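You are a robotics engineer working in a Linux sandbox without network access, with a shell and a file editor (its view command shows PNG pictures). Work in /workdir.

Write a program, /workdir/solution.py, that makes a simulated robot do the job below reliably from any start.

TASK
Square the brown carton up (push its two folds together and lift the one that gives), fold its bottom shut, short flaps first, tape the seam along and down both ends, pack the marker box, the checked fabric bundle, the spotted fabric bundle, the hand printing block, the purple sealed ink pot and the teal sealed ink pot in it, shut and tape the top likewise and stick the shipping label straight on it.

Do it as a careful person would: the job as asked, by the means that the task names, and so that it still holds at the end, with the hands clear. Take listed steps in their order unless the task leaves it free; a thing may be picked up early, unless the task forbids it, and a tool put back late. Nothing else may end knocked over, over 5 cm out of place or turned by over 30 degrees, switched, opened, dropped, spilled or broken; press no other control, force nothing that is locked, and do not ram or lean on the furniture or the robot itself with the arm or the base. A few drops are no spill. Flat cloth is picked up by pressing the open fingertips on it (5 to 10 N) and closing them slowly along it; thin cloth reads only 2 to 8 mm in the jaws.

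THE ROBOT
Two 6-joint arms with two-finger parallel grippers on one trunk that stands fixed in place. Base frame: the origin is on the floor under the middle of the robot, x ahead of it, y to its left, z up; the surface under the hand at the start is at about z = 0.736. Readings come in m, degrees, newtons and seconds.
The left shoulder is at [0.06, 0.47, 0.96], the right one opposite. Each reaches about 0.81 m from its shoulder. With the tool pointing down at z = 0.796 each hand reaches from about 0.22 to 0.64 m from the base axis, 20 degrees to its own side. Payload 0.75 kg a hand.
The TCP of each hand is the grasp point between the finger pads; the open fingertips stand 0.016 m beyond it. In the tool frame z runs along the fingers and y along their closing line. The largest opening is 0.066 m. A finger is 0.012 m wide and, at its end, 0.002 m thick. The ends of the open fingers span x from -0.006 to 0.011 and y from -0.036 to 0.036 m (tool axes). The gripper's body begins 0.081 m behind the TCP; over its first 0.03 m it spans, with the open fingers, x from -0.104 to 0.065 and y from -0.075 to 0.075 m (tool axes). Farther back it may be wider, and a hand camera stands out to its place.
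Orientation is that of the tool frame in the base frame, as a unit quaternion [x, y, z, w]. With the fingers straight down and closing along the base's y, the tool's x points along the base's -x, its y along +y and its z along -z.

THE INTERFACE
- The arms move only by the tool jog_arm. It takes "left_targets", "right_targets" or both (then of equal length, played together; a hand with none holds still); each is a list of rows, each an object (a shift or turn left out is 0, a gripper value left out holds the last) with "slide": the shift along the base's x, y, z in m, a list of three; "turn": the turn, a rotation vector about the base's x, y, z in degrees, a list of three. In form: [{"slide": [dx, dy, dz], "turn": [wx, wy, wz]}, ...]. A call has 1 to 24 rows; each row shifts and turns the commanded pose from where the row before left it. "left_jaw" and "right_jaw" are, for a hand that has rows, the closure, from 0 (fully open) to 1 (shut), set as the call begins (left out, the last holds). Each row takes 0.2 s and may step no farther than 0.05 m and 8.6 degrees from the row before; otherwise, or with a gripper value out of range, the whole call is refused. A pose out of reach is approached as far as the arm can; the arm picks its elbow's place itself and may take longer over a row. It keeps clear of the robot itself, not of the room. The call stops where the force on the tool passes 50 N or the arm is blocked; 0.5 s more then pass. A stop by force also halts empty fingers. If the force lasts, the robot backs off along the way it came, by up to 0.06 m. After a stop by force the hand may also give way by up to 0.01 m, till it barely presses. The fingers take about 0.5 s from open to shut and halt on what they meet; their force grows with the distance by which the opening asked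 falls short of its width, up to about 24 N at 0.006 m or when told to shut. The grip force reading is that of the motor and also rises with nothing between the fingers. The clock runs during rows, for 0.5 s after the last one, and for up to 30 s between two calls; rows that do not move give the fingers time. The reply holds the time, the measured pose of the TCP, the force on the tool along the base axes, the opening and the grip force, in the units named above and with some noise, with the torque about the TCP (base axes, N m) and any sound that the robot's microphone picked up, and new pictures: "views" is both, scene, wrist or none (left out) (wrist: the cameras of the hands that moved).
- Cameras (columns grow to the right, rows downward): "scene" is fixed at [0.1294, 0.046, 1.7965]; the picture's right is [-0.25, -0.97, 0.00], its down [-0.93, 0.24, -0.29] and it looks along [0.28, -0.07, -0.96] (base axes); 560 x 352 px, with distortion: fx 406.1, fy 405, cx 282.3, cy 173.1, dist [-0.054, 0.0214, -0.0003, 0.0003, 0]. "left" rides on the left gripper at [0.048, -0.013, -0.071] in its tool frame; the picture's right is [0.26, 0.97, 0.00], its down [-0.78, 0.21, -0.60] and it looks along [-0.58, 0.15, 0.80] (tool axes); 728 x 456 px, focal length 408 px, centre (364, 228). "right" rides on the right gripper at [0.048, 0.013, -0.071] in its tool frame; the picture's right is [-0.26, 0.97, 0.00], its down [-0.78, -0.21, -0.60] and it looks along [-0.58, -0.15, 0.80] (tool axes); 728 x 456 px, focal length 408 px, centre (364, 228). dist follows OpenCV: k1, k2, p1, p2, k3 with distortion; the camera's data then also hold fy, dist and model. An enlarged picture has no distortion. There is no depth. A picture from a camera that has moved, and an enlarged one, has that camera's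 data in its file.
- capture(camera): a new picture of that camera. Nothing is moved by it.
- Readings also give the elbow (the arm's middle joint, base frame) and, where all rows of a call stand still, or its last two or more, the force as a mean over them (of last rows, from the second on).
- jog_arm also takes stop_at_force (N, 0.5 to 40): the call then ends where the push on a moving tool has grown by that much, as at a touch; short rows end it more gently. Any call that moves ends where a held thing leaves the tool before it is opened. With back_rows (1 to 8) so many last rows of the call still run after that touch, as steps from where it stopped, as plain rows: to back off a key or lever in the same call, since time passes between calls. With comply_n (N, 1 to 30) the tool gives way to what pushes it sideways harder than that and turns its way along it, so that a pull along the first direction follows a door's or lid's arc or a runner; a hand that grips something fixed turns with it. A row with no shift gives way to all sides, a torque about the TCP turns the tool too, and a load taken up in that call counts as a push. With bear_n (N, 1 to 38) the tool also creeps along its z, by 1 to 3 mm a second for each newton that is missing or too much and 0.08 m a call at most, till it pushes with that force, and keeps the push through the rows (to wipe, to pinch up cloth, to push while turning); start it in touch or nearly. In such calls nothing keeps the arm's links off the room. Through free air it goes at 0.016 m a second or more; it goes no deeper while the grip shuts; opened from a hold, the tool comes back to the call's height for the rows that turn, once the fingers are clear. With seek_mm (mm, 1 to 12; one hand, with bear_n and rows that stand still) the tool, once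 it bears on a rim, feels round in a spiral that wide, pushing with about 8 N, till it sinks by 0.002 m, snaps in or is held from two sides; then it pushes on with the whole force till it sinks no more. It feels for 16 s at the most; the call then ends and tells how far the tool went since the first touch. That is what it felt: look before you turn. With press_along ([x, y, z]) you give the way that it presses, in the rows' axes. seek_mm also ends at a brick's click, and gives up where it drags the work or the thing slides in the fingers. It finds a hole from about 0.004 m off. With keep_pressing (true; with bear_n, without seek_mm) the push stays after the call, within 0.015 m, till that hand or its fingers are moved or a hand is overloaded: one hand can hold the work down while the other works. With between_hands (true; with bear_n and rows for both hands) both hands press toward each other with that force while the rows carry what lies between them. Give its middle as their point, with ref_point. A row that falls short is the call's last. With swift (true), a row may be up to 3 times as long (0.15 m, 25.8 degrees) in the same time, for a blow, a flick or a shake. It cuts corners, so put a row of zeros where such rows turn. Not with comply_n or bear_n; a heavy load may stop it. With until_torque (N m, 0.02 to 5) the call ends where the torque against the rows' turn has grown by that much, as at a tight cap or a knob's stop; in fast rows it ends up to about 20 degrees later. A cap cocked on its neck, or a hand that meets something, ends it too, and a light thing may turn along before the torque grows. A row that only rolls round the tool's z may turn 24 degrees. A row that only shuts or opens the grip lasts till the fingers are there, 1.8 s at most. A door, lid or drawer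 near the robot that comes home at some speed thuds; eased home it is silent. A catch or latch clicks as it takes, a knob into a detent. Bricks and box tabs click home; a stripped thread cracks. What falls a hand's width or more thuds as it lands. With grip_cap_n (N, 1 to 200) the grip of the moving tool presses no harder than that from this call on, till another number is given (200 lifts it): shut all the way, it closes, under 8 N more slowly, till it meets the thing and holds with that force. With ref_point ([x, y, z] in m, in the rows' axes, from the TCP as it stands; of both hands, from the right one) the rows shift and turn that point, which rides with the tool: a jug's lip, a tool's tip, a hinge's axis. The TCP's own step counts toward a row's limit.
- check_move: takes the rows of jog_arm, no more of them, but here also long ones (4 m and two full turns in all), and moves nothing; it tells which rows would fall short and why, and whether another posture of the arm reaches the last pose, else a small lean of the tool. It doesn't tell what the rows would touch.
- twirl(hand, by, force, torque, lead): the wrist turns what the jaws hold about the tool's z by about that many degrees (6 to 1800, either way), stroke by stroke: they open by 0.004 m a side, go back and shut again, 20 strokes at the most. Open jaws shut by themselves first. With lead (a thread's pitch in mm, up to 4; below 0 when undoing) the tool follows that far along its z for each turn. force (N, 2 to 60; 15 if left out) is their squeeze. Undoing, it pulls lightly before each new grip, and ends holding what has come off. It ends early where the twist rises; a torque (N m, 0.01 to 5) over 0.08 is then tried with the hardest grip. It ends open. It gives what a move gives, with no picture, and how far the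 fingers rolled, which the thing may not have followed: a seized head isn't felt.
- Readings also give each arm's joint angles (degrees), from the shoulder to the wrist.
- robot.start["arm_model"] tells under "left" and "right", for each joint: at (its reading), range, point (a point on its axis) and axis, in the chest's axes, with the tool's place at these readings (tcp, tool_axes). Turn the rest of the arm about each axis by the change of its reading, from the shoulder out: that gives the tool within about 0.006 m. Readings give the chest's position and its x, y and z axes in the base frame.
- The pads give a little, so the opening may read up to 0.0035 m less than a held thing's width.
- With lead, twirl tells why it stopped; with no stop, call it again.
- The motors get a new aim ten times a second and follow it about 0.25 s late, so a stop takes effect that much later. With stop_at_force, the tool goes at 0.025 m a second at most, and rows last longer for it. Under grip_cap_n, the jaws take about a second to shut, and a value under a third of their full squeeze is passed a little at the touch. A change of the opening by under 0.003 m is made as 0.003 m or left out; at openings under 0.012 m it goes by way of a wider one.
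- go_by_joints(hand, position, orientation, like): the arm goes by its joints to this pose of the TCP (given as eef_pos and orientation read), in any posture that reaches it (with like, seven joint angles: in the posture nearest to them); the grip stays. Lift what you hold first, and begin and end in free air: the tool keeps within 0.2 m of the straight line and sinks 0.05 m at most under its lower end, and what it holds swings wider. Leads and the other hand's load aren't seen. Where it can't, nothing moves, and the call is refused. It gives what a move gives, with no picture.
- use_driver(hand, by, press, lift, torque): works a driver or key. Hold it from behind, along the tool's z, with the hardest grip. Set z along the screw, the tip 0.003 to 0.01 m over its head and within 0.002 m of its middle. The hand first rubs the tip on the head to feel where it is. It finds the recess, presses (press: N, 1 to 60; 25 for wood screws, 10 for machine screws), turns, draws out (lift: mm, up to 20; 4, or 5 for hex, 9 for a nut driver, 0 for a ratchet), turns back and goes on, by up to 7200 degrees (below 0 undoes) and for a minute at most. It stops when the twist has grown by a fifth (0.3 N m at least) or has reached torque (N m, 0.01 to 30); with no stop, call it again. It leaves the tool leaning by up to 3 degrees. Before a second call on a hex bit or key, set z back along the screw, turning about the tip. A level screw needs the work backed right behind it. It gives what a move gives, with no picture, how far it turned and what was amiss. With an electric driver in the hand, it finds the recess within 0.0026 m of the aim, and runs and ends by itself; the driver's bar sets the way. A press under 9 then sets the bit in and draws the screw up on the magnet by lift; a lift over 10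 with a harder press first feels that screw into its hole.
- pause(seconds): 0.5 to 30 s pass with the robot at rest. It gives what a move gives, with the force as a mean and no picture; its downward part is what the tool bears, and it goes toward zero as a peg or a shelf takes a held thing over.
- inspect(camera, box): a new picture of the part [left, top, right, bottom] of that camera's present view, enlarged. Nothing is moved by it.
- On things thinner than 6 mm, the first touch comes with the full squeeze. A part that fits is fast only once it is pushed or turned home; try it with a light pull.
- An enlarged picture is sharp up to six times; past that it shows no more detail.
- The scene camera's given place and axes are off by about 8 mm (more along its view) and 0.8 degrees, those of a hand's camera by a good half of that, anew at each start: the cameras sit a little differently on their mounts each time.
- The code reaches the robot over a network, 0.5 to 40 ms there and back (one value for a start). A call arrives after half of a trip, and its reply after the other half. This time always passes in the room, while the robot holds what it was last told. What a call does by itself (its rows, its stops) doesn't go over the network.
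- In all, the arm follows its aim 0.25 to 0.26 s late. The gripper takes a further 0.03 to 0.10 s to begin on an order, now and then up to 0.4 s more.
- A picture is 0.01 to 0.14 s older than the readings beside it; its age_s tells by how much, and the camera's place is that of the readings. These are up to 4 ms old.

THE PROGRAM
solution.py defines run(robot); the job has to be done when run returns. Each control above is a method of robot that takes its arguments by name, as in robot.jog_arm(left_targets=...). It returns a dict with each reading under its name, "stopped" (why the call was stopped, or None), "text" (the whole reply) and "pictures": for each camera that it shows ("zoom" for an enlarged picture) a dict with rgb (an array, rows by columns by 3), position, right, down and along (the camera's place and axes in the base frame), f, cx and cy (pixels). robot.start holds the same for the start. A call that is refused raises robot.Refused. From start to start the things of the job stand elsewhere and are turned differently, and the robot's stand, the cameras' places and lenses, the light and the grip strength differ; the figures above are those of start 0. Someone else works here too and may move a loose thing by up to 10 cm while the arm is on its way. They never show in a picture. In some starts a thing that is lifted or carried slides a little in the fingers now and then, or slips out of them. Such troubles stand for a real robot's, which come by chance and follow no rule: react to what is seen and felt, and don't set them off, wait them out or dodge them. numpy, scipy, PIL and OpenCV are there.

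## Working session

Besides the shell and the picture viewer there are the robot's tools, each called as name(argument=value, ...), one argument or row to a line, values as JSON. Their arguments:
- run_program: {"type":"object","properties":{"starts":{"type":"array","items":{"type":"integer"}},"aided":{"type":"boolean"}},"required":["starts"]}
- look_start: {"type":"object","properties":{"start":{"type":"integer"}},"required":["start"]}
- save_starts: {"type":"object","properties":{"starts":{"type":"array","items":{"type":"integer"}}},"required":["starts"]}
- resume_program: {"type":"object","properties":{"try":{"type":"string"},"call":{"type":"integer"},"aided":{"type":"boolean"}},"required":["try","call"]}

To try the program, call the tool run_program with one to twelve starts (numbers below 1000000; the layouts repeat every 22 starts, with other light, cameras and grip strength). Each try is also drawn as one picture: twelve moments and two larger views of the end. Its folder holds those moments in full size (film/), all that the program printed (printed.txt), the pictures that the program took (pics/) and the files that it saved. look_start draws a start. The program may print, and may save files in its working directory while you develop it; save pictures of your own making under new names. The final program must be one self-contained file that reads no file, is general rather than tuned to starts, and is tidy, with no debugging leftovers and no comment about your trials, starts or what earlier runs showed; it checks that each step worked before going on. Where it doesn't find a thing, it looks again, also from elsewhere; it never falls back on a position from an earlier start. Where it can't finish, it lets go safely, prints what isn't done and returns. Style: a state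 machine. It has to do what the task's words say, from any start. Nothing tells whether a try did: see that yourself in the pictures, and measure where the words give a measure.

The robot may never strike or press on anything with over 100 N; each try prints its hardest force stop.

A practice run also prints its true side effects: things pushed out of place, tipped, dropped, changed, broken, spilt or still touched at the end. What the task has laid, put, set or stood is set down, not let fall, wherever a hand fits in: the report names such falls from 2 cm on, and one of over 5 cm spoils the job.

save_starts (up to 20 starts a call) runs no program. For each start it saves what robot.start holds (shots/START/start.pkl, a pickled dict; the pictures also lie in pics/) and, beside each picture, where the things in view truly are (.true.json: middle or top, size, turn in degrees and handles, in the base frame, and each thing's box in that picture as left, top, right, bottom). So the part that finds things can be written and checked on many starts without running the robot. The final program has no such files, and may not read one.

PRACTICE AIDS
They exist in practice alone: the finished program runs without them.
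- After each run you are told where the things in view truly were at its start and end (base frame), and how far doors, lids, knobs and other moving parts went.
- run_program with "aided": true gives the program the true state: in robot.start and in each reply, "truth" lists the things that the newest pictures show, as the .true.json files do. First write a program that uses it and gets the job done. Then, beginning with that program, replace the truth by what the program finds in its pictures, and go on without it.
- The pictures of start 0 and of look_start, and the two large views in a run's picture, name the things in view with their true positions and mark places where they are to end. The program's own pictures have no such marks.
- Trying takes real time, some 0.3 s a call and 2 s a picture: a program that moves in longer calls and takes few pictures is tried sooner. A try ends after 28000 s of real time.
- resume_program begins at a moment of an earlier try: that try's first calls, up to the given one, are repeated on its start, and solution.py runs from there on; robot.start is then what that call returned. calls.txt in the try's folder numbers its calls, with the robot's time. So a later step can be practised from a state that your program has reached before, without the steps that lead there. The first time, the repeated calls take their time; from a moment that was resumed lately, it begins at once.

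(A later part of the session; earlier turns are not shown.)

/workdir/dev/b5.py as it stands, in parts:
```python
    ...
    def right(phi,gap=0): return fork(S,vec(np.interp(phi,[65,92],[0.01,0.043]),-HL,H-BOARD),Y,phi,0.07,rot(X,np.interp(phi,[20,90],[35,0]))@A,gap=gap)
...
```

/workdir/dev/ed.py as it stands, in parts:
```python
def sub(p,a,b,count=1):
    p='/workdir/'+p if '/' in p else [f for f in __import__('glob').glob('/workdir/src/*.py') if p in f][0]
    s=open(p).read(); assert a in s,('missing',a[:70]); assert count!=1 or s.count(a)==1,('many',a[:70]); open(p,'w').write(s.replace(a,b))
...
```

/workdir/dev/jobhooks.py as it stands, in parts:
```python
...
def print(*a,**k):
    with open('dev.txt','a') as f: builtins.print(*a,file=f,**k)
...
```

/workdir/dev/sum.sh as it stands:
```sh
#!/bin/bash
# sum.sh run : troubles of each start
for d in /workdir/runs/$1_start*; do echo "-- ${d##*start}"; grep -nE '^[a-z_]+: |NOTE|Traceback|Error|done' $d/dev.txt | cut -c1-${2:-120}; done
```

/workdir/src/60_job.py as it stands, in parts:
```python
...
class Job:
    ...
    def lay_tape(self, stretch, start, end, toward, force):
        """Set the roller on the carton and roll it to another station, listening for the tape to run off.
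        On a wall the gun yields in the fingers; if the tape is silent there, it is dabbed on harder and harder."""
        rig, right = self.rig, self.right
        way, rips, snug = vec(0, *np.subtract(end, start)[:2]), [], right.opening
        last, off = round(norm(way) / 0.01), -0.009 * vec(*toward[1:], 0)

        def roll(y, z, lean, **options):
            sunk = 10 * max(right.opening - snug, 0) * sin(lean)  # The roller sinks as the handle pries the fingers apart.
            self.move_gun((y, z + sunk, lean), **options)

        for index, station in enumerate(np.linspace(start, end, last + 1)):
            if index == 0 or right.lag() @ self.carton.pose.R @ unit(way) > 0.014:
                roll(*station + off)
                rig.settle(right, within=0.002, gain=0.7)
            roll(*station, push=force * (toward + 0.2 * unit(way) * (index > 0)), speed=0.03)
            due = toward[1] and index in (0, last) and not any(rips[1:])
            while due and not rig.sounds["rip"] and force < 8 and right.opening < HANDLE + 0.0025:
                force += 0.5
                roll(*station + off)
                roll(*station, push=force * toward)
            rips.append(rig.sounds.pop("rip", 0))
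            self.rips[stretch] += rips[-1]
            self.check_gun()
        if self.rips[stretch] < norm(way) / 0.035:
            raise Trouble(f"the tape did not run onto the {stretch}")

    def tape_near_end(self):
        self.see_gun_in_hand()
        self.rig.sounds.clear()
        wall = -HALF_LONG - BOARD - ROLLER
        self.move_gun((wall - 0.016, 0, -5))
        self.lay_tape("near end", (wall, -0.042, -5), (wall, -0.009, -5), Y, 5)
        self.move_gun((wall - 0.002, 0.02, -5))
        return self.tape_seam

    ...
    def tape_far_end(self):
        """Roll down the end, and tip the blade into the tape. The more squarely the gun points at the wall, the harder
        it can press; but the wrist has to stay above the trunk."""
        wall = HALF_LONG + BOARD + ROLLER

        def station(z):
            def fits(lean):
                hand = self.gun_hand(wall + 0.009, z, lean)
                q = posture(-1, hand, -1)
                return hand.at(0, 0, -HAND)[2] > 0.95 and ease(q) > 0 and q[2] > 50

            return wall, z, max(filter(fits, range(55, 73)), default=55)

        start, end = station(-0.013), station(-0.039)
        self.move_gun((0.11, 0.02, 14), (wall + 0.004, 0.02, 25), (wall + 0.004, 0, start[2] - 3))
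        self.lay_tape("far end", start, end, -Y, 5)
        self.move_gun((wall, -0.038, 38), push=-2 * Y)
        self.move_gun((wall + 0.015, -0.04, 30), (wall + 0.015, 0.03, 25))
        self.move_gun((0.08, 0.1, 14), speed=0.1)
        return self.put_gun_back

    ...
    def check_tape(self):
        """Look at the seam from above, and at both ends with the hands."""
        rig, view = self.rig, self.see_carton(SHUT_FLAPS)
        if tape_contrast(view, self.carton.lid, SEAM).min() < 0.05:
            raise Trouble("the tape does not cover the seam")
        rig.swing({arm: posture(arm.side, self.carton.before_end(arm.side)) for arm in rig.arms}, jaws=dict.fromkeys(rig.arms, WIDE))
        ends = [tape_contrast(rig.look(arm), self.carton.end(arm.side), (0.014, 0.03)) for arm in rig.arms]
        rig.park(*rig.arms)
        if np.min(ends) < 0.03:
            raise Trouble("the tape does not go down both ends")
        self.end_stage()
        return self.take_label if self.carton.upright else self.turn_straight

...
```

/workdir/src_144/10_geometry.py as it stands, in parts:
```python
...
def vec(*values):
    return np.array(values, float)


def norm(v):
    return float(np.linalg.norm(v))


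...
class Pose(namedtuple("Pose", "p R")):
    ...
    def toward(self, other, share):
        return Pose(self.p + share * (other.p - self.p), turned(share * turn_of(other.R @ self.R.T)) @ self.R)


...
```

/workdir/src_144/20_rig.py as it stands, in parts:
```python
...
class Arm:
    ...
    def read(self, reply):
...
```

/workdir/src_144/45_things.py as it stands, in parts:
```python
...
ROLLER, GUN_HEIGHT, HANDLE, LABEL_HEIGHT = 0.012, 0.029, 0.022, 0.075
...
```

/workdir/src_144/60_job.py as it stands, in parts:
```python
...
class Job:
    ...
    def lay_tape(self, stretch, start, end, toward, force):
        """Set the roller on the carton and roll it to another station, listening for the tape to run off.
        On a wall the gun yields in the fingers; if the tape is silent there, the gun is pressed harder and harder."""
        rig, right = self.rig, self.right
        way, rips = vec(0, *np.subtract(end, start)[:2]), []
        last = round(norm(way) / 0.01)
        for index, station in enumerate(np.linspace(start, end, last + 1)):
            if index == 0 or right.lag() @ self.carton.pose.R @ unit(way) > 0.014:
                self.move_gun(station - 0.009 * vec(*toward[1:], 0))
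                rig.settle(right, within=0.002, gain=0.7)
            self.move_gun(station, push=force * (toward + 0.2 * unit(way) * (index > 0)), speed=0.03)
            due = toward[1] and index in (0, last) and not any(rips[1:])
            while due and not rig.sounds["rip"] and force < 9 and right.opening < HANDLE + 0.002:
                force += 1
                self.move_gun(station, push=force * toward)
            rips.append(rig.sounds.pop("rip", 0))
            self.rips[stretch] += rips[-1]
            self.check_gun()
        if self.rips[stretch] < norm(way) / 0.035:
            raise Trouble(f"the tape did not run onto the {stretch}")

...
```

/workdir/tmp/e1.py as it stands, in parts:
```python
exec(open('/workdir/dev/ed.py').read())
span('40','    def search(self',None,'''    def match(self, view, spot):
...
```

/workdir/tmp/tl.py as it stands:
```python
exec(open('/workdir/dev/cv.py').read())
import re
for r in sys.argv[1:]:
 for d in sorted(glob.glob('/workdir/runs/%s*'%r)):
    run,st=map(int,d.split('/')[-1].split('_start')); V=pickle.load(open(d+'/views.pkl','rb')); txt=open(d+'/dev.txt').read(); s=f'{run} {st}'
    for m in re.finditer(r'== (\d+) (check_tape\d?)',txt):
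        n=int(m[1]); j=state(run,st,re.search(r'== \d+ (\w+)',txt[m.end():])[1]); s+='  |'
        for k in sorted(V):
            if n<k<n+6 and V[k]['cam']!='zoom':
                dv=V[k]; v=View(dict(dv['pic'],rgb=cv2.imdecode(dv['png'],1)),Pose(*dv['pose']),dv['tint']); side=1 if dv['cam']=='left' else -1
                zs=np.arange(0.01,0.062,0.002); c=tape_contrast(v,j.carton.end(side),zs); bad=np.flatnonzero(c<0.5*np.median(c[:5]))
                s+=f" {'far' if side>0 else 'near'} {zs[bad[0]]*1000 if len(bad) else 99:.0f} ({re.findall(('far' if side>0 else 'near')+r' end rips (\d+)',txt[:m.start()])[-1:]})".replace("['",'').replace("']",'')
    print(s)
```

View /workdir/tmp/m.png

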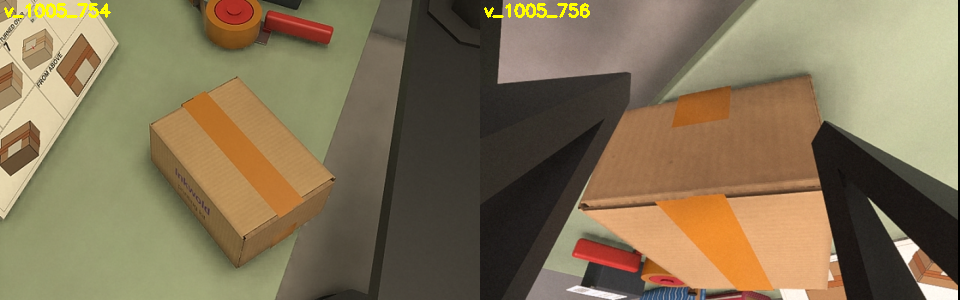

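```bash
cd /workdir && python3 - <<'EOF'
import glob,re
import numpy as np
A=[]
for f in glob.glob('/workdir/runs/1[2-4]*/dev.txt'):
    for m in re.finditer(r'contrast (\S+) \S+\n\s+contrast (\S+) \S+\n\s+contrast (\S+)',open(f).read()): A.append([float(x) for x in m.groups()])
A=np.array(A); print(len(A)); print(np.sort(A,0)[:12].T)
exec(open('/workdir/dev/ed.py').read())
sub('60','''force < 8 and right.opening < HANDLE + 0.0025:
                force += 0.5
                roll(*station + off)
''','''force < 9 and right.opening < HANDLE + 0.002:
                force += 1
''')
sub('60','it is dabbed on harder and harder','the gun is pressed harder and harder')
sub('60','''        last, off = round(norm(way) / 0.01), -0.009 * vec(*toward[1:], 0)
''','''        last = round(norm(way) / 0.01)
''')
sub('60','roll(*station + off)','roll(*station - 0.009 * vec(*toward[1:], 0))')
sub('60','station(-0.013), station(-0.039)','station(-0.013 - 0.01 * (self.mishaps % 2)), station(-0.046)')
sub('60','(wall, -0.038, 38), push','(wall, -0.043, 38), push')
sub('60','(wall + 0.015, -0.04, 30)','(wall + 0.015, -0.044, 30)')
sub('60','(wall, -0.042, -5), (wall, -0.009, -5)','(wall, -0.047, -5), (wall, -0.009, -5)')
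EOF
sed -n '/# ---- folding the flaps/,/# ---- taping/p' src/60_job.py | sed -n '/def review_flaps/,$p'
```

```text
109
[[0.1  0.1  0.1  0.1  0.1  0.1  0.1  0.1  0.1  0.1  0.1  0.1 ]
 [0.   0.01 0.01 0.01 0.04 0.44 0.45 0.45 0.46 0.48 0.5  0.51]
 [0.1  0.1  0.1  0.1  0.11 0.11 0.11 0.11 0.12 0.12 0.12 0.12]]
    def review_flaps(self):
        """Begin again at the last point where the flaps could be left to themselves."""
        site = self.taping_sites[self.carton.upright]
        self.put_down_gun()
        if self.lid_held and self.mishaps < 3:
            self.withdraw(self.right)
            self.press_lid(self.left)
            self.see_carton(SHUT_FLAPS)
            if self.stands_for_taping():
                return self.take_gun
        self.withdraw(*self.rig.arms)
        if self.rips["far end"] and self.gun_dropped:
            return self.tidy_gun
        if self.rips.pop("far end", 0):
            return self.check_tape
        if not self.creased[BACK]:
            return self.brace
        stuck_down = self.rips["near half"] > 2
        self.slide_carton(site, SHUT_FLAPS if stuck_down else self.sprung)
        return self.steady_lid if stuck_down else self.retake_back_flap

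    def retake_back_flap(self):
        rig, left, right, axes = self.rig, self.left, self.right, self.carton.pose.R
        back, upright = self.carton.flaps[BACK], self.left_stroke.pose(90)
        pinch = upright.swung(back.hinge, back.axis, self.sprung[BACK])
        before = pinch.moved(-0.07 * pinch.R[:, 2])
        rig.swing({left: posture(1, before.moved(0.05 * UP), -1)}, jaws={left: 0.03})
        rig.move({left: before}, speed=0.08)
        rig.settle(left)
        rig.move({left: pinch}, speed=0.05)
        rig.grip({left: SHUT})
        self.check_pinch(left)
        left.push_point, left.push = left.goal.local(back.hinge), -6 * UP
        rig.move({left: upright.swung(back.hinge, back.axis, LEVERED)}, speed=0.04)
        self.levered = True
        rig.swing({right: posture(-1, self.carton.pinch(-1).moved(axes @ vec(-0.04, 0, 0.055)))})
        return self.fold_front

    def steady_lid(self):
        """Hold flaps down again that are taped already."""
        rig, left, pose = self.rig, self.left, self.back_stroke.pose(90)
        rig.swing({left: posture(1, pose.moved(self.carton.pose.R @ vec(0, 0.05, 0.08)))}, jaws={left: 0.036})
        rig.move({left: [pose.moved(0.02 * UP), pose]}, speed=0.04)
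        left.push_point = TIP
        self.press_lid(left)
        self.lid_held = True
        return self.take_gun

    # ---- taping
```

```bash
cd /workdir && sed -i 's/if np.min(ends) < 0.03:/if np.min(ends) < 0.06:/' src/60_job.py && python3 dev/dryall.py 99 | tail -4; dev/mk.sh "SNAPS=('fold_back','tape_far_end','let_go'); STOP=None"
```

```text
13 stand_up       t=361 | R q2 18 q4 12 rng 7 jump 8
13 stow_good      t=481 | L q2 36 q4 83 rng 12 jump 4
done
```

run_program(
  starts=[1037,1052,1047,1005,1095,52,53,54,55,56,57,58],
  aided=true,
)

```text
start 1037: the program ran to its end; ended at 253 s after 180 calls; force stops 0; side effects: none; picture: runs/151_start1037/film.png
truly, at the start (base frame, m): brown carton middle [0.456, 0.062, 0.742], turned -102.0 degrees; marker box middle [0.657, 0.293, 0.751], turned -104.0 degrees; brown carton inside top [0.412, 0.071, 0.829], turned -102.0 degrees; checked fabric bundle middle [0.325, 0.412, 0.757], turned -70.0 degrees; spotted fabric bundle middle [0.51, 0.44, 0.757], turned -100.0 degrees; hand printing block middle [0.497, 0.31, 0.762], turned -96.0 degrees; sealed ink pot middle [0.335, 0.31, 0.761], turned -51.0 degrees; sealed ink pot middle [0.427, 0.311, 0.761], turned -79.0 degrees; shipping label middle [0.462, -0.485, 0.816], turned -81.0 degrees; brown carton left bottom flap middle [0.375, 0.115, 0.749], turned to 0.0 degrees (shut 90.0, open 0.0); brown carton back bottom flap middle [0.33, -0.085, 0.752], turned to 0.0 degrees (shut 90.0, open 0.0); brown carton left wall middle [0.463, 0.097, 0.749], turned to 2.0 degrees (shut 90.0, open 0.0); brown carton front bottom flap middle [0.364, 0.081, 0.742], turned to 0.0 degrees (shut 90.0, open 0.0); brown carton back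 wall middle [0.421, -0.104, 0.752], turned to 178.0 degrees (shut 90.0, open 0.0); brown carton left top flap middle [0.551, 0.078, 0.749], turned to 0.0 degrees (shut 90.0, open 0.0); brown carton front top flap middle [0.548, 0.043, 0.742], turned to 0.0 degrees (shut 90.0, open 0.0)
truly, at the end (base frame, m): brown carton middle [0.396, 0.115, 0.877], turned -92.0 degrees; marker box middle [0.657, 0.293, 0.751], turned -104.0 degrees; brown carton inside top [0.482, 0.112, 0.922], turned -92.0 degrees; checked fabric bundle middle [0.325, 0.412, 0.757], turned -70.0 degrees; spotted fabric bundle middle [0.51, 0.44, 0.757], turned -100.0 degrees; hand printing block middle [0.497, 0.31, 0.762], turned -96.0 degrees; sealed ink pot middle [0.335, 0.31, 0.761], turned -51.0 degrees; sealed ink pot middle [0.427, 0.311, 0.761], turned -79.0 degrees; shipping label middle [0.462, -0.485, 0.816], turned -81.0 degrees; label feeder middle [0.488, -0.481, 0.778], turned -81.0 degrees; brown carton left bottom flap middle [0.442, 0.16, 0.967], turned to 0.2 degrees (shut 90.0, open 0.0)
truly, parts that move: brown carton left bottom flap turns from 90 (shut) to 0 (open) degrees: 0 at the start, 0 to 0.2 on the way, 0.2 at the end; brown carton back bottom flap turns from 90 (shut) to 0 (open) degrees: 0 at the start, -9.6 to 0 on the way, -0.2 at the end; brown carton left wall turns from 90 (shut) to 0 (open) degrees: 2 at the start, 2 to 93.6 on the way, 26.4 at the end; brown carton front bottom flap turns from 90 (shut) to 0 (open) degrees: 0 at the start, 0 to 0.1 on the way, 0.1 at the end; brown carton back wall turns from 90 (shut) to 0 (open) degrees: 178 at the start, 86.4 to 178 on the way, 150.8 at the end; brown carton left top flap turns from 90 (shut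) to 0 (open) degrees: 0 at the start, 0 to 0.2 on the way, 0.2 at the end; brown carton front top flap turns from 90 (shut) to 0 (open) degrees: 0 at the start, 0 to 0 on the way, 0 at the end; brown carton back top flap turns from 90 (shut) to 0 (open) degrees: 0 at the start, -12.8 to 0 on the way, -1 at the end

start 1052: the program ran to its end; ended at 1341 s after 895 calls; force stops 0; side effects: none; picture: runs/151_start1052/film.png
truly, at the start (base frame, m): brown carton middle [0.445, 0.008, 0.736], turned -95.0 degrees; marker box middle [0.64, 0.216, 0.744], turned -99.0 degrees; brown carton inside top [0.401, 0.012, 0.822], turned -95.0 degrees; checked fabric bundle middle [0.392, 0.304, 0.75], turned -90.0 degrees; spotted fabric bundle middle [0.536, 0.291, 0.75], turned -90.0 degrees; hand printing block middle [0.537, 0.191, 0.755], turned -87.0 degrees; sealed ink pot middle [0.358, 0.207, 0.754], turned -75.0 degrees; sealed ink pot middle [0.448, 0.199, 0.754], turned -75.0 degrees; shipping label middle [0.39, -0.529, 0.809], turned -95.0 degrees; brown carton front bottom flap middle [0.352, 0.017, 0.736], turned to 0.0 degrees (shut 90.0, open 0.0); brown carton left bottom flap middle [0.359, 0.052, 0.742], turned to 0.0 degrees (shut 90.0, open 0.0); brown carton back bottom flap middle [0.336, -0.152, 0.745], turned to 0.0 degrees (shut 90.0, open 0.0); brown carton right bottom flap middle [0.337, -0.188, 0.739], turned to -0.0 degrees (shut 90.0, open 0.0); brown carton left wall middle [0.448, 0.043, 0.742], turned to 2.0 degrees (shut 90.0, open 0.0); brown carton back wall middle [0.429, -0.161, 0.745], turned to 178.0 degrees (shut 90.0, open 0.0); tissue paper pack middle [0.609, 0.48, 0.749], turned -93.0 degrees
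truly, at the end (base frame, m): brown carton middle [0.46, 0.034, 0.786], turned -36.0 degrees; shipping label middle [0.393, -0.08, 0.839], turned -129.0 degrees; label feeder middle [0.416, -0.531, 0.771], turned -95.0 degrees; red tape gun middle [0.44, -0.378, 0.763], turned 3.0 degrees; tissue paper pack middle [0.609, 0.48, 0.749], turned -93.0 degrees
truly, parts that move: brown carton front bottom flap turns from 90 (shut) to 0 (open) degrees: 0 at the start, -0.3 to 90.3 on the way, 90 at the end; brown carton left bottom flap turns from 90 (shut) to 0 (open) degrees: 0 at the start, 0 to 92 on the way, 89.7 at the end; brown carton back bottom flap turns from 90 (shut) to 0 (open) degrees: 0 at the start, -11.5 to 90.3 on the way, 90 at the end; brown carton right bottom flap turns from 90 (shut) to 0 (open) degrees: -0 at the start, -0.6 to 90.1 on the way, 89.7 at the end; brown carton left wall turns from 90 (shut) to 0 (open) degrees: 2 at the start, 2 to 135 on the way, 88.9 at the end; brown carton back wall turns from 90 (shut) to 0 (open) degrees: 178 at the start, 45 to 178 on the way, 91.1 at the end; brown carton left top flap turns from 90 (shut) to 0 (open) degrees: 0 at the start, -1.2 to 90 on the way, 90 at the end; brown carton back top flap turns from 90 (shut) to 0 (open) degrees: 0 at the start, -1.2 to 90.3 on the way, 90.3 at the end

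start 1047: the program ran to its end; ended at 1267 s after 854 calls; force stops 0; side effects: none; picture: runs/151_start1047/film.png
truly, at the start (base frame, m): brown carton middle [0.461, 0.088, 0.744], turned -82.0 degrees; marker box middle [0.685, 0.385, 0.752], turned -125.0 degrees; brown carton inside top [0.417, 0.082, 0.831], turned -82.0 degrees; checked fabric bundle middle [0.4, 0.452, 0.758], turned -44.0 degrees; spotted fabric bundle middle [0.533, 0.433, 0.758], turned -87.0 degrees; hand printing block middle [0.588, 0.298, 0.764], turned -86.0 degrees; sealed ink pot middle [0.398, 0.33, 0.763], turned -79.0 degrees; sealed ink pot middle [0.473, 0.328, 0.763], turned -64.0 degrees; shipping label middle [0.616, -0.44, 0.817], turned -111.0 degrees; brown carton back bottom flap middle [0.393, -0.094, 0.754], turned to 0.0 degrees (shut 90.0, open 0.0); brown carton front bottom flap middle [0.369, 0.074, 0.744], turned to 0.0 degrees (shut 90.0, open 0.0); brown carton left bottom flap middle [0.367, 0.11, 0.751], turned to 0.0 degrees (shut 90.0, open 0.0); brown carton back wall middle [0.486, -0.08, 0.754], turned to 178.0 degrees (shut 90.0, open 0.0); brown carton left wall middle [0.456, 0.123, 0.751], turned to 2.0 degrees (shut 90.0, open 0.0); brown carton back top flap middle [0.579, -0.066, 0.754], turned to 0.0 degrees (shut 90.0, open 0.0); brown carton front top flap middle [0.554, 0.102, 0.744], turned to 0.0 degrees (shut 90.0, open 0.0)
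truly, at the end (base frame, m): brown carton middle [0.505, 0.016, 0.795], turned -43.0 degrees; shipping label middle [0.412, -0.08, 0.847], turned -131.0 degrees
truly, parts that move: brown carton back bottom flap turns from 90 (shut) to 0 (open) degrees: 0 at the start, -11.4 to 90.3 on the way, 90 at the end; brown carton front bottom flap turns from 90 (shut) to 0 (open) degrees: 0 at the start, -1.1 to 90.3 on the way, 90 at the end; brown carton left bottom flap turns from 90 (shut) to 0 (open) degrees: 0 at the start, 0 to 91.4 on the way, 89.7 at the end; brown carton back wall turns from 90 (shut) to 0 (open) degrees: 178 at the start, 45 to 178 on the way, 90.4 at the end; brown carton left wall turns from 90 (shut) to 0 (open) degrees: 2 at the start, 2 to 135 on the way, 89.6 at the end; brown carton back top flap turns from 90 (shut) to 0 (open) degrees: 0 at the start, -1.5 to 90.3 on the way, 90.3 at the end; brown carton front top flap turns from 90 (shut) to 0 (open) degrees: 0 at the start, -10 to 90.3 on the way, 90.2 at the end; brown carton left top flap turns from 90 (shut) to 0 (open) degrees: 0 at the start, -9.6 to 93.1 on the way, 90 at the end

start 1005: the program ran to its end; ended at 1227 s after 823 calls; force stops 0; side effects: none; picture: runs/151_start1005/film.png
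truly, at the start (base frame, m): brown carton middle [0.468, 0.003, 0.737], turned -96.0 degrees; marker box middle [0.664, 0.209, 0.745], turned -100.0 degrees; brown carton inside top [0.423, 0.007, 0.823], turned -96.0 degrees; checked fabric bundle middle [0.417, 0.299, 0.751], turned -91.0 degrees; spotted fabric bundle middle [0.561, 0.285, 0.751], turned -91.0 degrees; hand printing block middle [0.561, 0.184, 0.756], turned -88.0 degrees; sealed ink pot middle [0.382, 0.202, 0.755], turned -76.0 degrees; sealed ink pot middle [0.472, 0.193, 0.755], turned -76.0 degrees; shipping label middle [0.41, -0.534, 0.81], turned -96.0 degrees; brown carton front bottom flap middle [0.374, 0.012, 0.737], turned to 0.0 degrees (shut 90.0, open 0.0); brown carton back bottom flap middle [0.358, -0.157, 0.747], turned to 0.0 degrees (shut 90.0, open 0.0); brown carton left bottom flap middle [0.382, 0.046, 0.744], turned to 0.0 degrees (shut 90.0, open 0.0); brown carton left wall middle [0.471, 0.038, 0.744], turned to 2.0 degrees (shut 90.0, open 0.0); brown carton back wall middle [0.451, -0.166, 0.747], turned to 178.0 degrees (shut 90.0, open 0.0); brown carton left top flap middle [0.561, 0.029, 0.744], turned to 0.0 degrees (shut 90.0, open 0.0); brown carton front top flap middle [0.561, -0.007, 0.737], turned to 0.0 degrees (shut 90.0, open 0.0)
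truly, at the end (base frame, m): brown carton middle [0.467, 0.032, 0.787], turned -38.0 degrees; shipping label middle [0.394, -0.081, 0.84], turned -129.0 degrees; label feeder middle [0.436, -0.537, 0.772], turned -96.0 degrees; red tape gun middle [0.467, -0.386, 0.764], turned -3.0 degrees
truly, parts that move: brown carton front bottom flap turns from 90 (shut) to 0 (open) degrees: 0 at the start, -2.5 to 90.3 on the way, 90 at the end; brown carton back bottom flap turns from 90 (shut) to 0 (open) degrees: 0 at the start, -8.6 to 90.3 on the way, 90 at the end; brown carton left bottom flap turns from 90 (shut) to 0 (open) degrees: 0 at the start, 0 to 92.1 on the way, 89.7 at the end; brown carton left wall turns from 90 (shut) to 0 (open) degrees: 2 at the start, 2 to 135 on the way, 89.1 at the end; brown carton back wall turns from 90 (shut) to 0 (open) degrees: 178 at the start, 45 to 178 on the way, 90.9 at the end; brown carton left top flap turns from 90 (shut) to 0 (open) degrees: 0 at the start, -1.2 to 90 on the way, 89.9 at the end; brown carton front top flap turns from 90 (shut) to 0 (open) degrees: 0 at the start, -9.2 to 90.3 on the way, 90.1 at the end; brown carton back top flap turns from 90 (shut) to 0 (open) degrees: 0 at the start, -1.1 to 90.3 on the way, 90.2 at the end

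start 1095: the program ran to its end; ended at 1765 s after 1206 calls; force stops 0; side effects: none; picture: runs/151_start1095/film.png
truly, at the start (base frame, m): brown carton middle [0.421, -0.04, 0.736], turned -84.0 degrees; marker box middle [0.666, 0.229, 0.744], turned -85.0 degrees; brown carton inside top [0.377, -0.045, 0.823], turned -84.0 degrees; checked fabric bundle middle [0.398, 0.3, 0.75], turned -62.0 degrees; spotted fabric bundle middle [0.549, 0.275, 0.75], turned -67.0 degrees; hand printing block middle [0.58, 0.154, 0.756], turned -113.0 degrees; sealed ink pot middle [0.391, 0.181, 0.755], turned -66.0 degrees; sealed ink pot middle [0.472, 0.196, 0.755], turned -102.0 degrees; shipping label middle [0.41, -0.586, 0.809], turned -67.0 degrees; brown carton left bottom flap middle [0.328, -0.015, 0.743], turned to 0.0 degrees (shut 90.0, open 0.0); brown carton front bottom flap middle [0.328, -0.051, 0.736], turned to 0.0 degrees (shut 90.0, open 0.0); brown carton back bottom flap middle [0.347, -0.22, 0.746], turned to 0.0 degrees (shut 90.0, open 0.0); brown carton left wall middle [0.418, -0.005, 0.743], turned to 2.0 degrees (shut 90.0, open 0.0); brown carton back wall middle [0.44, -0.209, 0.746], turned to 178.0 degrees (shut 90.0, open 0.0); brown carton left top flap middle [0.507, 0.004, 0.743], turned to 0.0 degrees (shut 90.0, open 0.0); brown carton front top flap middle [0.515, -0.03, 0.736], turned to 0.0 degrees (shut 90.0, open 0.0)
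truly, at the end (base frame, m): brown carton middle [0.456, 0.036, 0.786], turned -37.0 degrees; shipping label middle [0.41, -0.586, 0.809], turned -67.0 degrees; label feeder middle [0.434, -0.576, 0.772], turned -67.0 degrees; red tape gun middle [0.484, -0.398, 0.763], turned -11.0 degrees
truly, parts that move: brown carton left bottom flap turns from 90 (shut) to 0 (open) degrees: 0 at the start, 0 to 92.1 on the way, 89.7 at the end; brown carton front bottom flap turns from 90 (shut) to 0 (open) degrees: 0 at the start, -1 to 90.3 on the way, 90 at the end; brown carton back bottom flap turns from 90 (shut) to 0 (open) degrees: 0 at the start, -8.6 to 90.3 on the way, 90 at the end; brown carton left wall turns from 90 (shut) to 0 (open) degrees: 2 at the start, 2 to 135 on the way, 88.6 at the end; brown carton back wall turns from 90 (shut) to 0 (open) degrees: 178 at the start, 45 to 178 on the way, 91.4 at the end; brown carton left top flap turns from 90 (shut) to 0 (open) degrees: 0 at the start, -1.3 to 91.1 on the way, 90 at the end; brown carton front top flap turns from 90 (shut) to 0 (open) degrees: 0 at the start, -13.2 to 90.3 on the way, 90.3 at the end; brown carton back top flap turns from 90 (shut) to 0 (open) degrees: 0 at the start, -0.6 to 90.3 on the way, 90.1 at the end

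start 52: the program ran to its end; ended at 1389 s after 917 calls; force stops 0; side effects: none; picture: runs/151_start52/film.png
truly, at the start (base frame, m): brown carton middle [0.433, 0.107, 0.745], turned -84.0 degrees; marker box middle [0.584, 0.348, 0.753], turned -88.0 degrees; brown carton inside top [0.389, 0.102, 0.832], turned -84.0 degrees; checked fabric bundle middle [0.324, 0.387, 0.759], turned -79.0 degrees; spotted fabric bundle middle [0.468, 0.402, 0.759], turned -79.0 degrees; hand printing block middle [0.488, 0.303, 0.765], turned -76.0 degrees; sealed ink pot middle [0.309, 0.285, 0.764], turned -64.0 degrees; sealed ink pot middle [0.399, 0.294, 0.764], turned -64.0 degrees; shipping label middle [0.483, -0.431, 0.818], turned -84.0 degrees; brown carton back bottom flap middle [0.357, -0.072, 0.755], turned to 0.0 degrees (shut 90.0, open 0.0); brown carton back wall middle [0.45, -0.062, 0.755], turned to 178.0 degrees (shut 90.0, open 0.0); brown carton front bottom flap middle [0.34, 0.097, 0.745], turned to 0.0 degrees (shut 90.0, open 0.0); brown carton left bottom flap middle [0.34, 0.133, 0.752], turned to 0.0 degrees (shut 90.0, open 0.0); brown carton left wall middle [0.429, 0.142, 0.752], turned to 2.0 degrees (shut 90.0, open 0.0); brown carton back top flap middle [0.544, -0.053, 0.755], turned to 0.0 degrees (shut 90.0, open 0.0); brown carton front top flap middle [0.526, 0.116, 0.745], turned to 0.0 degrees (shut 90.0, open 0.0)
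truly, at the end (base frame, m): brown carton middle [0.461, 0.032, 0.796], turned -40.0 degrees; shipping label middle [0.399, -0.087, 0.848], turned -129.0 degrees; tissue paper pack middle [0.503, 0.601, 0.758], turned -82.0 degrees; label feeder middle [0.509, -0.428, 0.781], turned -84.0 degrees
truly, parts that move: brown carton back bottom flap turns from 90 (shut) to 0 (open) degrees: 0 at the start, -11.1 to 90.3 on the way, 90 at the end; brown carton back wall turns from 90 (shut) to 0 (open) degrees: 178 at the start, 45 to 178 on the way, 90.7 at the end; brown carton front bottom flap turns from 90 (shut) to 0 (open) degrees: 0 at the start, -0.6 to 90.3 on the way, 90 at the end; brown carton left bottom flap turns from 90 (shut) to 0 (open) degrees: 0 at the start, 0 to 93.5 on the way, 89.7 at the end; brown carton left wall turns from 90 (shut) to 0 (open) degrees: 2 at the start, 2 to 135 on the way, 89.3 at the end; brown carton back top flap turns from 90 (shut) to 0 (open) degrees: 0 at the start, -0.8 to 90.3 on the way, 90.2 at the end; brown carton front top flap turns from 90 (shut) to 0 (open) degrees: 0 at the start, -18.1 to 90.3 on the way, 90.1 at the end; brown carton left top flap turns from 90 (shut) to 0 (open) degrees: 0 at the start, -1.2 to 91.3 on the way, 89.9 at the end

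start 53: the program ran to its end; ended at 1281 s after 855 calls; force stops 0; side effects: none; picture: runs/151_start53/film.png
truly, at the start (base frame, m): brown carton middle [0.428, 0.06, 0.734], turned -74.0 degrees; marker box middle [0.641, 0.184, 0.742], turned -106.0 degrees; brown carton inside top [0.385, 0.047, 0.821], turned -74.0 degrees; checked fabric bundle middle [0.391, 0.367, 0.748], turned -77.0 degrees; spotted fabric bundle middle [0.526, 0.357, 0.748], turned -89.0 degrees; hand printing block middle [0.56, 0.285, 0.754], turned -92.0 degrees; sealed ink pot middle [0.359, 0.244, 0.753], turned -59.0 degrees; sealed ink pot middle [0.433, 0.259, 0.753], turned -68.0 degrees; shipping label middle [0.428, -0.524, 0.807], turned -76.0 degrees; brown carton back bottom flap middle [0.386, -0.129, 0.744], turned to 0.0 degrees (shut 90.0, open 0.0); brown carton left wall middle [0.418, 0.094, 0.741], turned to 2.0 degrees (shut 90.0, open 0.0); brown carton left top flap middle [0.505, 0.119, 0.741], turned to 0.0 degrees (shut 90.0, open 0.0); brown carton left bottom flap middle [0.332, 0.068, 0.741], turned to 0.0 degrees (shut 90.0, open 0.0); brown carton back wall middle [0.476, -0.103, 0.744], turned to 178.0 degrees (shut 90.0, open 0.0); brown carton front bottom flap middle [0.338, 0.034, 0.734], turned to 0.0 degrees (shut 90.0, open 0.0); brown carton front top flap middle [0.518, 0.087, 0.734], turned to 0.0 degrees (shut 90.0, open 0.0)
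truly, at the end (base frame, m): brown carton middle [0.464, 0.038, 0.784], turned -38.0 degrees; shipping label middle [0.397, -0.075, 0.837], turned -127.0 degrees; label feeder middle [0.453, -0.518, 0.77], turned -76.0 degrees
truly, parts that move: brown carton back bottom flap turns from 90 (shut) to 0 (open) degrees: 0 at the start, -11.8 to 90.3 on the way, 90 at the end; brown carton left wall turns from 90 (shut) to 0 (open) degrees: 2 at the start, 2 to 135 on the way, 89.4 at the end; brown carton left top flap turns from 90 (shut) to 0 (open) degrees: 0 at the start, -0.9 to 91.8 on the way, 89.9 at the end; brown carton left bottom flap turns from 90 (shut) to 0 (open) degrees: 0 at the start, 0 to 92.3 on the way, 89.7 at the end; brown carton back wall turns from 90 (shut) to 0 (open) degrees: 178 at the start, 45 to 178 on the way, 90.6 at the end; brown carton front bottom flap turns from 90 (shut) to 0 (open) degrees: 0 at the start, -0.9 to 90.3 on the way, 90 at the end; brown carton front top flap turns from 90 (shut) to 0 (open) degrees: 0 at the start, -17.7 to 90.3 on the way, 90.1 at the end; brown carton back top flap turns from 90 (shut) to 0 (open) degrees: 0 at the start, -1.3 to 90.3 on the way, 90.2 at the end

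start 54: the program ran to its end; ended at 1280 s after 859 calls; force stops 0; side effects: none; picture: runs/151_start54/film.png
truly, at the start (base frame, m): marker box middle [0.637, 0.219, 0.747], turned -102.0 degrees; brown carton inside top [0.4, 0.044, 0.826], turned -107.0 degrees; checked fabric bundle middle [0.402, 0.354, 0.753], turned -82.0 degrees; spotted fabric bundle middle [0.523, 0.313, 0.753], turned -118.0 degrees; hand printing block middle [0.521, 0.216, 0.759], turned -76.0 degrees; sealed ink pot middle [0.352, 0.238, 0.758], turned -95.0 degrees; sealed ink pot middle [0.438, 0.216, 0.758], turned -79.0 degrees; shipping label middle [0.402, -0.558, 0.812], turned -87.0 degrees; brown carton back bottom flap middle [0.304, -0.105, 0.749], turned to 0.0 degrees (shut 90.0, open 0.0); brown carton back wall middle [0.394, -0.132, 0.749], turned to 178.0 degrees (shut 90.0, open 0.0); brown carton front bottom flap middle [0.353, 0.058, 0.739], turned to 0.0 degrees (shut 90.0, open 0.0); brown carton left bottom flap middle [0.367, 0.09, 0.746], turned to 0.0 degrees (shut 90.0, open 0.0); brown carton left wall middle [0.453, 0.064, 0.746], turned to 2.0 degrees (shut 90.0, open 0.0); tissue paper pack middle [0.6, 0.488, 0.752], turned -93.0 degrees; brown carton back top flap middle [0.484, -0.159, 0.749], turned to 0.0 degrees (shut 90.0, open 0.0); brown carton front top flap middle [0.533, 0.004, 0.739], turned to 0.0 degrees (shut 90.0, open 0.0)
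truly, at the end (base frame, m): brown carton middle [0.467, 0.037, 0.79], turned -36.0 degrees; shipping label middle [0.395, -0.071, 0.842], turned -126.0 degrees; label feeder middle [0.428, -0.557, 0.775], turned -87.0 degrees; red tape gun middle [0.453, -0.365, 0.766], turned -12.0 degrees
truly, parts that move: brown carton back bottom flap turns from 90 (shut) to 0 (open) degrees: 0 at the start, -10.7 to 90.3 on the way, 90 at the end; brown carton back wall turns from 90 (shut) to 0 (open) degrees: 178 at the start, 45 to 178 on the way, 90.8 at the end; brown carton front bottom flap turns from 90 (shut) to 0 (open) degrees: 0 at the start, -0.3 to 90.3 on the way, 90 at the end; brown carton left bottom flap turns from 90 (shut) to 0 (open) degrees: 0 at the start, 0 to 91.8 on the way, 89.7 at the end; brown carton left wall turns from 90 (shut) to 0 (open) degrees: 2 at the start, 2 to 135 on the way, 89.2 at the end; brown carton back top flap turns from 90 (shut) to 0 (open) degrees: 0 at the start, -0.7 to 90.3 on the way, 90.2 at the end; brown carton front top flap turns from 90 (shut) to 0 (open) degrees: 0 at the start, -16.8 to 90.3 on the way, 90.1 at the end; brown carton left top flap turns from 90 (shut) to 0 (open) degrees: 0 at the start, -1.3 to 92.2 on the way, 89.9 at the end

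start 55: the program ran to its end; ended at 1202 s after 796 calls; force stops 0; side effects: none; picture: runs/151_start55/film.png
truly, at the start (base frame, m): brown carton middle [0.414, 0.019, 0.733], turned -104.0 degrees; marker box middle [0.624, 0.175, 0.742], turned -88.0 degrees; brown carton inside top [0.371, 0.029, 0.82], turned -104.0 degrees; checked fabric bundle middle [0.386, 0.355, 0.748], turned -107.0 degrees; spotted fabric bundle middle [0.548, 0.316, 0.748], turned -99.0 degrees; hand printing block middle [0.506, 0.201, 0.753], turned -91.0 degrees; sealed ink pot middle [0.353, 0.21, 0.752], turned -74.0 degrees; sealed ink pot middle [0.435, 0.206, 0.752], turned -84.0 degrees; shipping label middle [0.339, -0.547, 0.807], turned -104.0 degrees; brown carton back bottom flap middle [0.282, -0.123, 0.743], turned to 0.0 degrees (shut 90.0, open 0.0); brown carton back wall middle [0.373, -0.146, 0.743], turned to 178.0 degrees (shut 90.0, open 0.0); brown carton front bottom flap middle [0.323, 0.041, 0.733], turned to 0.0 degrees (shut 90.0, open 0.0); brown carton left bottom flap middle [0.336, 0.075, 0.74], turned to 0.0 degrees (shut 90.0, open 0.0); brown carton left wall middle [0.423, 0.053, 0.74], turned to 2.0 degrees (shut 90.0, open 0.0); brown carton back top flap middle [0.464, -0.169, 0.743], turned to 0.0 degrees (shut 90.0, open 0.0); tissue paper pack middle [0.618, 0.482, 0.747], turned -94.0 degrees
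truly, at the end (base frame, m): brown carton middle [0.464, 0.035, 0.784], turned -37.0 degrees; shipping label middle [0.388, -0.073, 0.837], turned -127.0 degrees; label feeder middle [0.364, -0.553, 0.769], turned -104.0 degrees
truly, parts that move: brown carton back bottom flap turns from 90 (shut) to 0 (open) degrees: 0 at the start, -11.9 to 90.3 on the way, 90 at the end; brown carton back wall turns from 90 (shut) to 0 (open) degrees: 178 at the start, 45 to 178 on the way, 90.7 at the end; brown carton front bottom flap turns from 90 (shut) to 0 (open) degrees: 0 at the start, -1.6 to 90.3 on the way, 90 at the end; brown carton left bottom flap turns from 90 (shut) to 0 (open) degrees: 0 at the start, 0 to 95.6 on the way, 89.7 at the end; brown carton left wall turns from 90 (shut) to 0 (open) degrees: 2 at the start, 2 to 135 on the way, 89.3 at the end; brown carton back top flap turns from 90 (shut) to 0 (open) degrees: 0 at the start, -0.8 to 90.3 on the way, 90.1 at the end; brown carton front top flap turns from 90 (shut) to 0 (open) degrees: 0 at the start, -11.6 to 90.2 on the way, 90.1 at the end; brown carton right top flap turns from 90 (shut) to 0 (open) degrees: -0 at the start, -0.1 to 90 on the way, 89.9 at the end

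start 56: the program ran to its end; ended at 1312 s after 885 calls; force stops 0; side effects: none; picture: runs/151_start56/film.png
truly, at the start (base frame, m): brown carton middle [0.443, 0.05, 0.737], turned -95.0 degrees; marker box middle [0.66, 0.324, 0.745], turned -117.0 degrees; brown carton inside top [0.399, 0.054, 0.823], turned -95.0 degrees; checked fabric bundle middle [0.37, 0.404, 0.751], turned -99.0 degrees; spotted fabric bundle middle [0.518, 0.383, 0.751], turned -104.0 degrees; hand printing block middle [0.563, 0.268, 0.756], turned -95.0 degrees; sealed ink pot middle [0.333, 0.282, 0.755], turned -96.0 degrees; sealed ink pot middle [0.442, 0.253, 0.755], turned -49.0 degrees; shipping label middle [0.4, -0.496, 0.81], turned -99.0 degrees; brown carton back bottom flap middle [0.335, -0.111, 0.746], turned to 0.0 degrees (shut 90.0, open 0.0); brown carton front bottom flap middle [0.35, 0.058, 0.737], turned to 0.0 degrees (shut 90.0, open 0.0); brown carton left bottom flap middle [0.357, 0.093, 0.744], turned to 0.0 degrees (shut 90.0, open 0.0); brown carton back wall middle [0.428, -0.119, 0.746], turned to 178.0 degrees (shut 90.0, open 0.0); brown carton left wall middle [0.446, 0.085, 0.744], turned to 2.0 degrees (shut 90.0, open 0.0); tissue paper pack middle [0.565, 0.552, 0.75], turned -88.0 degrees; brown carton back top flap middle [0.521, -0.128, 0.746], turned to 0.0 degrees (shut 90.0, open 0.0)
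truly, at the end (base frame, m): brown carton middle [0.466, 0.036, 0.787], turned -37.0 degrees; shipping label middle [0.398, -0.076, 0.84], turned -126.0 degrees; label feeder middle [0.426, -0.5, 0.772], turned -99.0 degrees
truly, parts that move: brown carton back bottom flap turns from 90 (shut) to 0 (open) degrees: 0 at the start, -9.2 to 90.3 on the way, 90 at the end; brown carton front bottom flap turns from 90 (shut) to 0 (open) degrees: 0 at the start, -2.1 to 90.3 on the way, 90 at the end; brown carton left bottom flap turns from 90 (shut) to 0 (open) degrees: 0 at the start, 0 to 96.1 on the way, 89.7 at the end; brown carton back wall turns from 90 (shut) to 0 (open) degrees: 178 at the start, 45 to 178 on the way, 90.5 at the end; brown carton left wall turns from 90 (shut) to 0 (open) degrees: 2 at the start, 2 to 135 on the way, 89.5 at the end; brown carton back top flap turns from 90 (shut) to 0 (open) degrees: 0 at the start, -0.7 to 90.3 on the way, 90.2 at the end; brown carton front top flap turns from 90 (shut) to 0 (open) degrees: 0 at the start, -13.5 to 90.3 on the way, 90.2 at the end; brown carton right wall turns from 90 (shut) to 0 (open) degrees: 2 at the start, 2 to 135 on the way, 89.5 at the end

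start 57: the program ran to its end; ended at 1217 s after 817 calls; force stops 0; side effects: none; picture: runs/151_start57/film.png
truly, at the start (base frame, m): brown carton middle [0.461, 0.088, 0.744], turned -82.0 degrees; marker box middle [0.685, 0.385, 0.752], turned -125.0 degrees; brown carton inside top [0.417, 0.082, 0.831], turned -82.0 degrees; checked fabric bundle middle [0.4, 0.452, 0.758], turned -44.0 degrees; spotted fabric bundle middle [0.533, 0.433, 0.758], turned -87.0 degrees; hand printing block middle [0.588, 0.298, 0.764], turned -86.0 degrees; sealed ink pot middle [0.398, 0.33, 0.763], turned -79.0 degrees; sealed ink pot middle [0.473, 0.328, 0.763], turned -64.0 degrees; shipping label middle [0.616, -0.44, 0.817], turned -111.0 degrees; brown carton back bottom flap middle [0.393, -0.094, 0.754], turned to 0.0 degrees (shut 90.0, open 0.0); brown carton front bottom flap middle [0.369, 0.074, 0.744], turned to 0.0 degrees (shut 90.0, open 0.0); brown carton left bottom flap middle [0.367, 0.11, 0.751], turned to 0.0 degrees (shut 90.0, open 0.0); brown carton back wall middle [0.486, -0.08, 0.754], turned to 178.0 degrees (shut 90.0, open 0.0); brown carton left wall middle [0.456, 0.123, 0.751], turned to 2.0 degrees (shut 90.0, open 0.0); brown carton back top flap middle [0.579, -0.066, 0.754], turned to 0.0 degrees (shut 90.0, open 0.0); brown carton front top flap middle [0.554, 0.102, 0.744], turned to 0.0 degrees (shut 90.0, open 0.0)
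truly, at the end (base frame, m): brown carton middle [0.502, 0.021, 0.795], turned -41.0 degrees; shipping label middle [0.414, -0.075, 0.847], turned -130.0 degrees
truly, parts that move: brown carton back bottom flap turns from 90 (shut) to 0 (open) degrees: 0 at the start, -8.2 to 90.3 on the way, 90 at the end; brown carton front bottom flap turns from 90 (shut) to 0 (open) degrees: 0 at the start, -4.1 to 90.3 on the way, 90 at the end; brown carton left bottom flap turns from 90 (shut) to 0 (open) degrees: 0 at the start, 0 to 93.6 on the way, 89.7 at the end; brown carton back wall turns from 90 (shut) to 0 (open) degrees: 178 at the start, 45 to 178 on the way, 90.5 at the end; brown carton left wall turns from 90 (shut) to 0 (open) degrees: 2 at the start, 2 to 135 on the way, 89.5 at the end; brown carton back top flap turns from 90 (shut) to 0 (open) degrees: 0 at the start, -2 to 90.3 on the way, 90.2 at the end; brown carton front top flap turns from 90 (shut) to 0 (open) degrees: 0 at the start, -12.8 to 90.3 on the way, 90.2 at the end; brown carton left top flap turns from 90 (shut) to 0 (open) degrees: 0 at the start, -1.1 to 90 on the way, 89.9 at the end

start 58: the program ran to its end; ended at 787 s after 506 calls; force stops 0; side effects: none; picture: runs/151_start58/film.png
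truly, at the start (base frame, m): marker box middle [0.598, 0.288, 0.74], turned -90.0 degrees; brown carton inside top [0.35, 0.047, 0.819], turned -79.0 degrees; checked fabric bundle middle [0.323, 0.401, 0.746], turned -91.0 degrees; spotted fabric bundle middle [0.456, 0.374, 0.746], turned -105.0 degrees; hand printing block middle [0.506, 0.279, 0.752], turned -73.0 degrees; sealed ink pot middle [0.312, 0.257, 0.751], turned -92.0 degrees; sealed ink pot middle [0.402, 0.264, 0.751], turned -65.0 degrees; shipping label middle [0.498, -0.502, 0.805], turned -89.0 degrees; brown carton back bottom flap middle [0.334, -0.129, 0.742], turned to 0.0 degrees (shut 90.0, open 0.0); brown carton back wall middle [0.426, -0.112, 0.742], turned to 178.0 degrees (shut 90.0, open 0.0); brown carton front bottom flap middle [0.302, 0.038, 0.732], turned to 0.0 degrees (shut 90.0, open 0.0); brown carton left bottom flap middle [0.299, 0.073, 0.739], turned to 0.0 degrees (shut 90.0, open 0.0); brown carton left wall middle [0.387, 0.09, 0.739], turned to 2.0 degrees (shut 90.0, open 0.0); brown carton back top flap middle [0.518, -0.094, 0.742], turned to 0.0 degrees (shut 90.0, open 0.0); brown carton front top flap middle [0.486, 0.073, 0.732], turned to 0.0 degrees (shut 90.0, open 0.0); brown carton left top flap middle [0.476, 0.107, 0.739], turned to 0.0 degrees (shut 90.0, open 0.0)
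truly, at the end (base frame, m): brown carton middle [0.352, -0.099, 0.867], turned -35.0 degrees; marker box middle [0.598, 0.288, 0.74], turned -90.0 degrees; brown carton inside top [0.403, -0.029, 0.911], turned -35.0 degrees; checked fabric bundle middle [0.323, 0.401, 0.746], turned -91.0 degrees; spotted fabric bundle middle [0.456, 0.374, 0.746], turned -105.0 degrees; hand printing block middle [0.506, 0.279, 0.752], turned -73.0 degrees; sealed ink pot middle [0.312, 0.257, 0.751], turned -92.0 degrees; sealed ink pot middle [0.402, 0.264, 0.751], turned -65.0 degrees; shipping label middle [0.498, -0.502, 0.805], turned -89.0 degrees; label feeder middle [0.524, -0.501, 0.768], turned -89.0 degrees
truly, parts that move: brown carton back bottom flap turns from 90 (shut) to 0 (open) degrees: 0 at the start, -8.4 to 90.3 on the way, 52 at the end; brown carton back wall turns from 90 (shut) to 0 (open) degrees: 178 at the start, 45 to 178 on the way, 90.1 at the end; brown carton front bottom flap turns from 90 (shut) to 0 (open) degrees: 0 at the start, -1.4 to 90.3 on the way, 52 at the end; brown carton left bottom flap turns from 90 (shut) to 0 (open) degrees: 0 at the start, -0.1 to 95.5 on the way, 87.4 at the end; brown carton left wall turns from 90 (shut) to 0 (open) degrees: 2 at the start, 2 to 135 on the way, 89.9 at the end; brown carton back top flap turns from 90 (shut) to 0 (open) degrees: 0 at the start, -1.6 to 2.4 on the way, 0.5 at the end; brown carton front top flap turns from 90 (shut) to 0 (open) degrees: 0 at the start, -3.1 to 0.2 on the way, 0.2 at the end; brown carton left top flap turns from 90 (shut) to 0 (open) degrees: 0 at the start, -1.2 to 0.2 on the way, -1 at the end
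```

```bash
cd /workdir; dev/sum.sh 151 160; python3 tmp/tl.py 151
```

```text
-- 1005
165:   822 done [-0. -2. -2.] -1 0 [-2. -1.] op 0.0101 e [-2. -1.  0.]
167:All done.
-- 1037
15:stand_up: the carton is not as it should be
19:brace: the right hand cannot reach [ 0.52 -0.05  1.04]
23:brace: the right hand cannot reach [ 0.52 -0.05  1.04]
27:brace: the right hand cannot reach [ 0.52 -0.05  1.04]
31:brace: the right hand cannot reach [ 0.52 -0.05  1.04]
35:brace: the right hand cannot reach [ 0.52 -0.05  1.04]
38:Not done: fold and tape its bottom; turn it over; pack the marker box; pack the checked fabric bundle; pack the spotted fabric bundle; pack the hand printing
-- 1047
67:take_good: the marker box has been moved
174:   853 done [-7. -7. -2.] 0 0 [-2. -1.] op 0.01 e [-1. -0.  1.]
176:All done.
-- 1052
37:take_gun: the tape gun slides in the fingers
179:   894 done [ 0. -1. -0.] -2 0 [-1. -0.] op 0.01 e [-1.  1.  0.]
181:All done.
-- 1095
11:square_up: the folds do not give
89:take_good: the checked fabric bundle has been moved
164:tape_far_end: the tape did not run onto the far end
184:tape_far_end: the tape did not run onto the far end
209:check_tape: the tape does not cover the seam
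214:check_tape: the tape does not cover the seam
232:tape_far_end: the tape did not run onto the far end
236:Not done: fold and tape its top; stick the label on
-- 52
145:tape_seam: the tape did not run onto the near half
180:   916 done [-5.  2. -3.] 1 0 [-3. -2.] op 0.0099 e [-0. -0.  1.]
182:All done.
-- 53
9:square_up: the folds do not give
171:   854 done [-2.  6. -1.] 1 0 [-1. -1.] op 0.0099 e [-0.  1. -0.]
173:All done.
-- 54
9:square_up: the folds do not give
171:   858 done [-1.  5. -1.] 1 0 [-1. -1.] op 0.01 e [ 1.  0. -0.]
173:All done.
-- 55
159:   795 done [ 0. -6. -1.] -1 0 [-2. -1.] op 0.01 e [-1. -1.  1.]
161:All done.
-- 56
9:square_up: the folds do not give
16:square_up: the folds do not give
166:838 NOTE right hand out of reach, approached as far as the arm can: row 3 (row 3: the arm would meet the robot's body; short by 0.004 m and 0.0 degrees)
167:take_label: a pose was out of reach
176:   884 done [-1.  6. -1.] 2 0 [-2. -1.] op 0.0099 e [-1. -0. -0.]
178:All done.
-- 57
159:   816 done [-5. -4. -2.] 1 0 [-2. -2.] op 0.01 e [-2. -2.  1.]
161:All done.
-- 58
9:square_up: the folds do not give
35:fold_back: the carton has strayed from its place
54:take_gun: the tape gun has been moved
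62:take_gun: the tape gun has been moved
80:take_gun: the tape gun has been moved
98:take_gun: the tape gun has been moved
101:Not done: fold and tape its bottom; turn it over; pack the marker box; pack the checked fabric bundle; pack the spotted fabric bundle; pack the hand printin
151 1005  | far 60 (2) near 99 (2)  | far 42 (2) near 99 (2)
151 1037
151 1047  | far 58 (3) near 60 (2)  | far 99 (3) near 99 (3)
151 1052  | far 99 (2) near 58 (2)  | far 99 (3) near 99 (2)
151 1095  | far 60 (2) near 60 (3)  |  |
151 52  | far 99 (2) near 54 (2)  | far 99 (2) near 99 (5)
151 53  | far 58 (3) near 60 (2)  | far 99 (2) near 99 (2)
151 54  | far 99 (3) near 60 (2)  | far 99 (3) near 99 (5)
151 55  | far 60 (3) near 58 (3)  | far 99 (2) near 99 (2)
151 56  | far 60 (2) near 99 (2)  | far 42 (2) near 99 (5)
151 57  | far 58 (2) near 99 (3)  | far 99 (2) near 99 (3)
151 58
```

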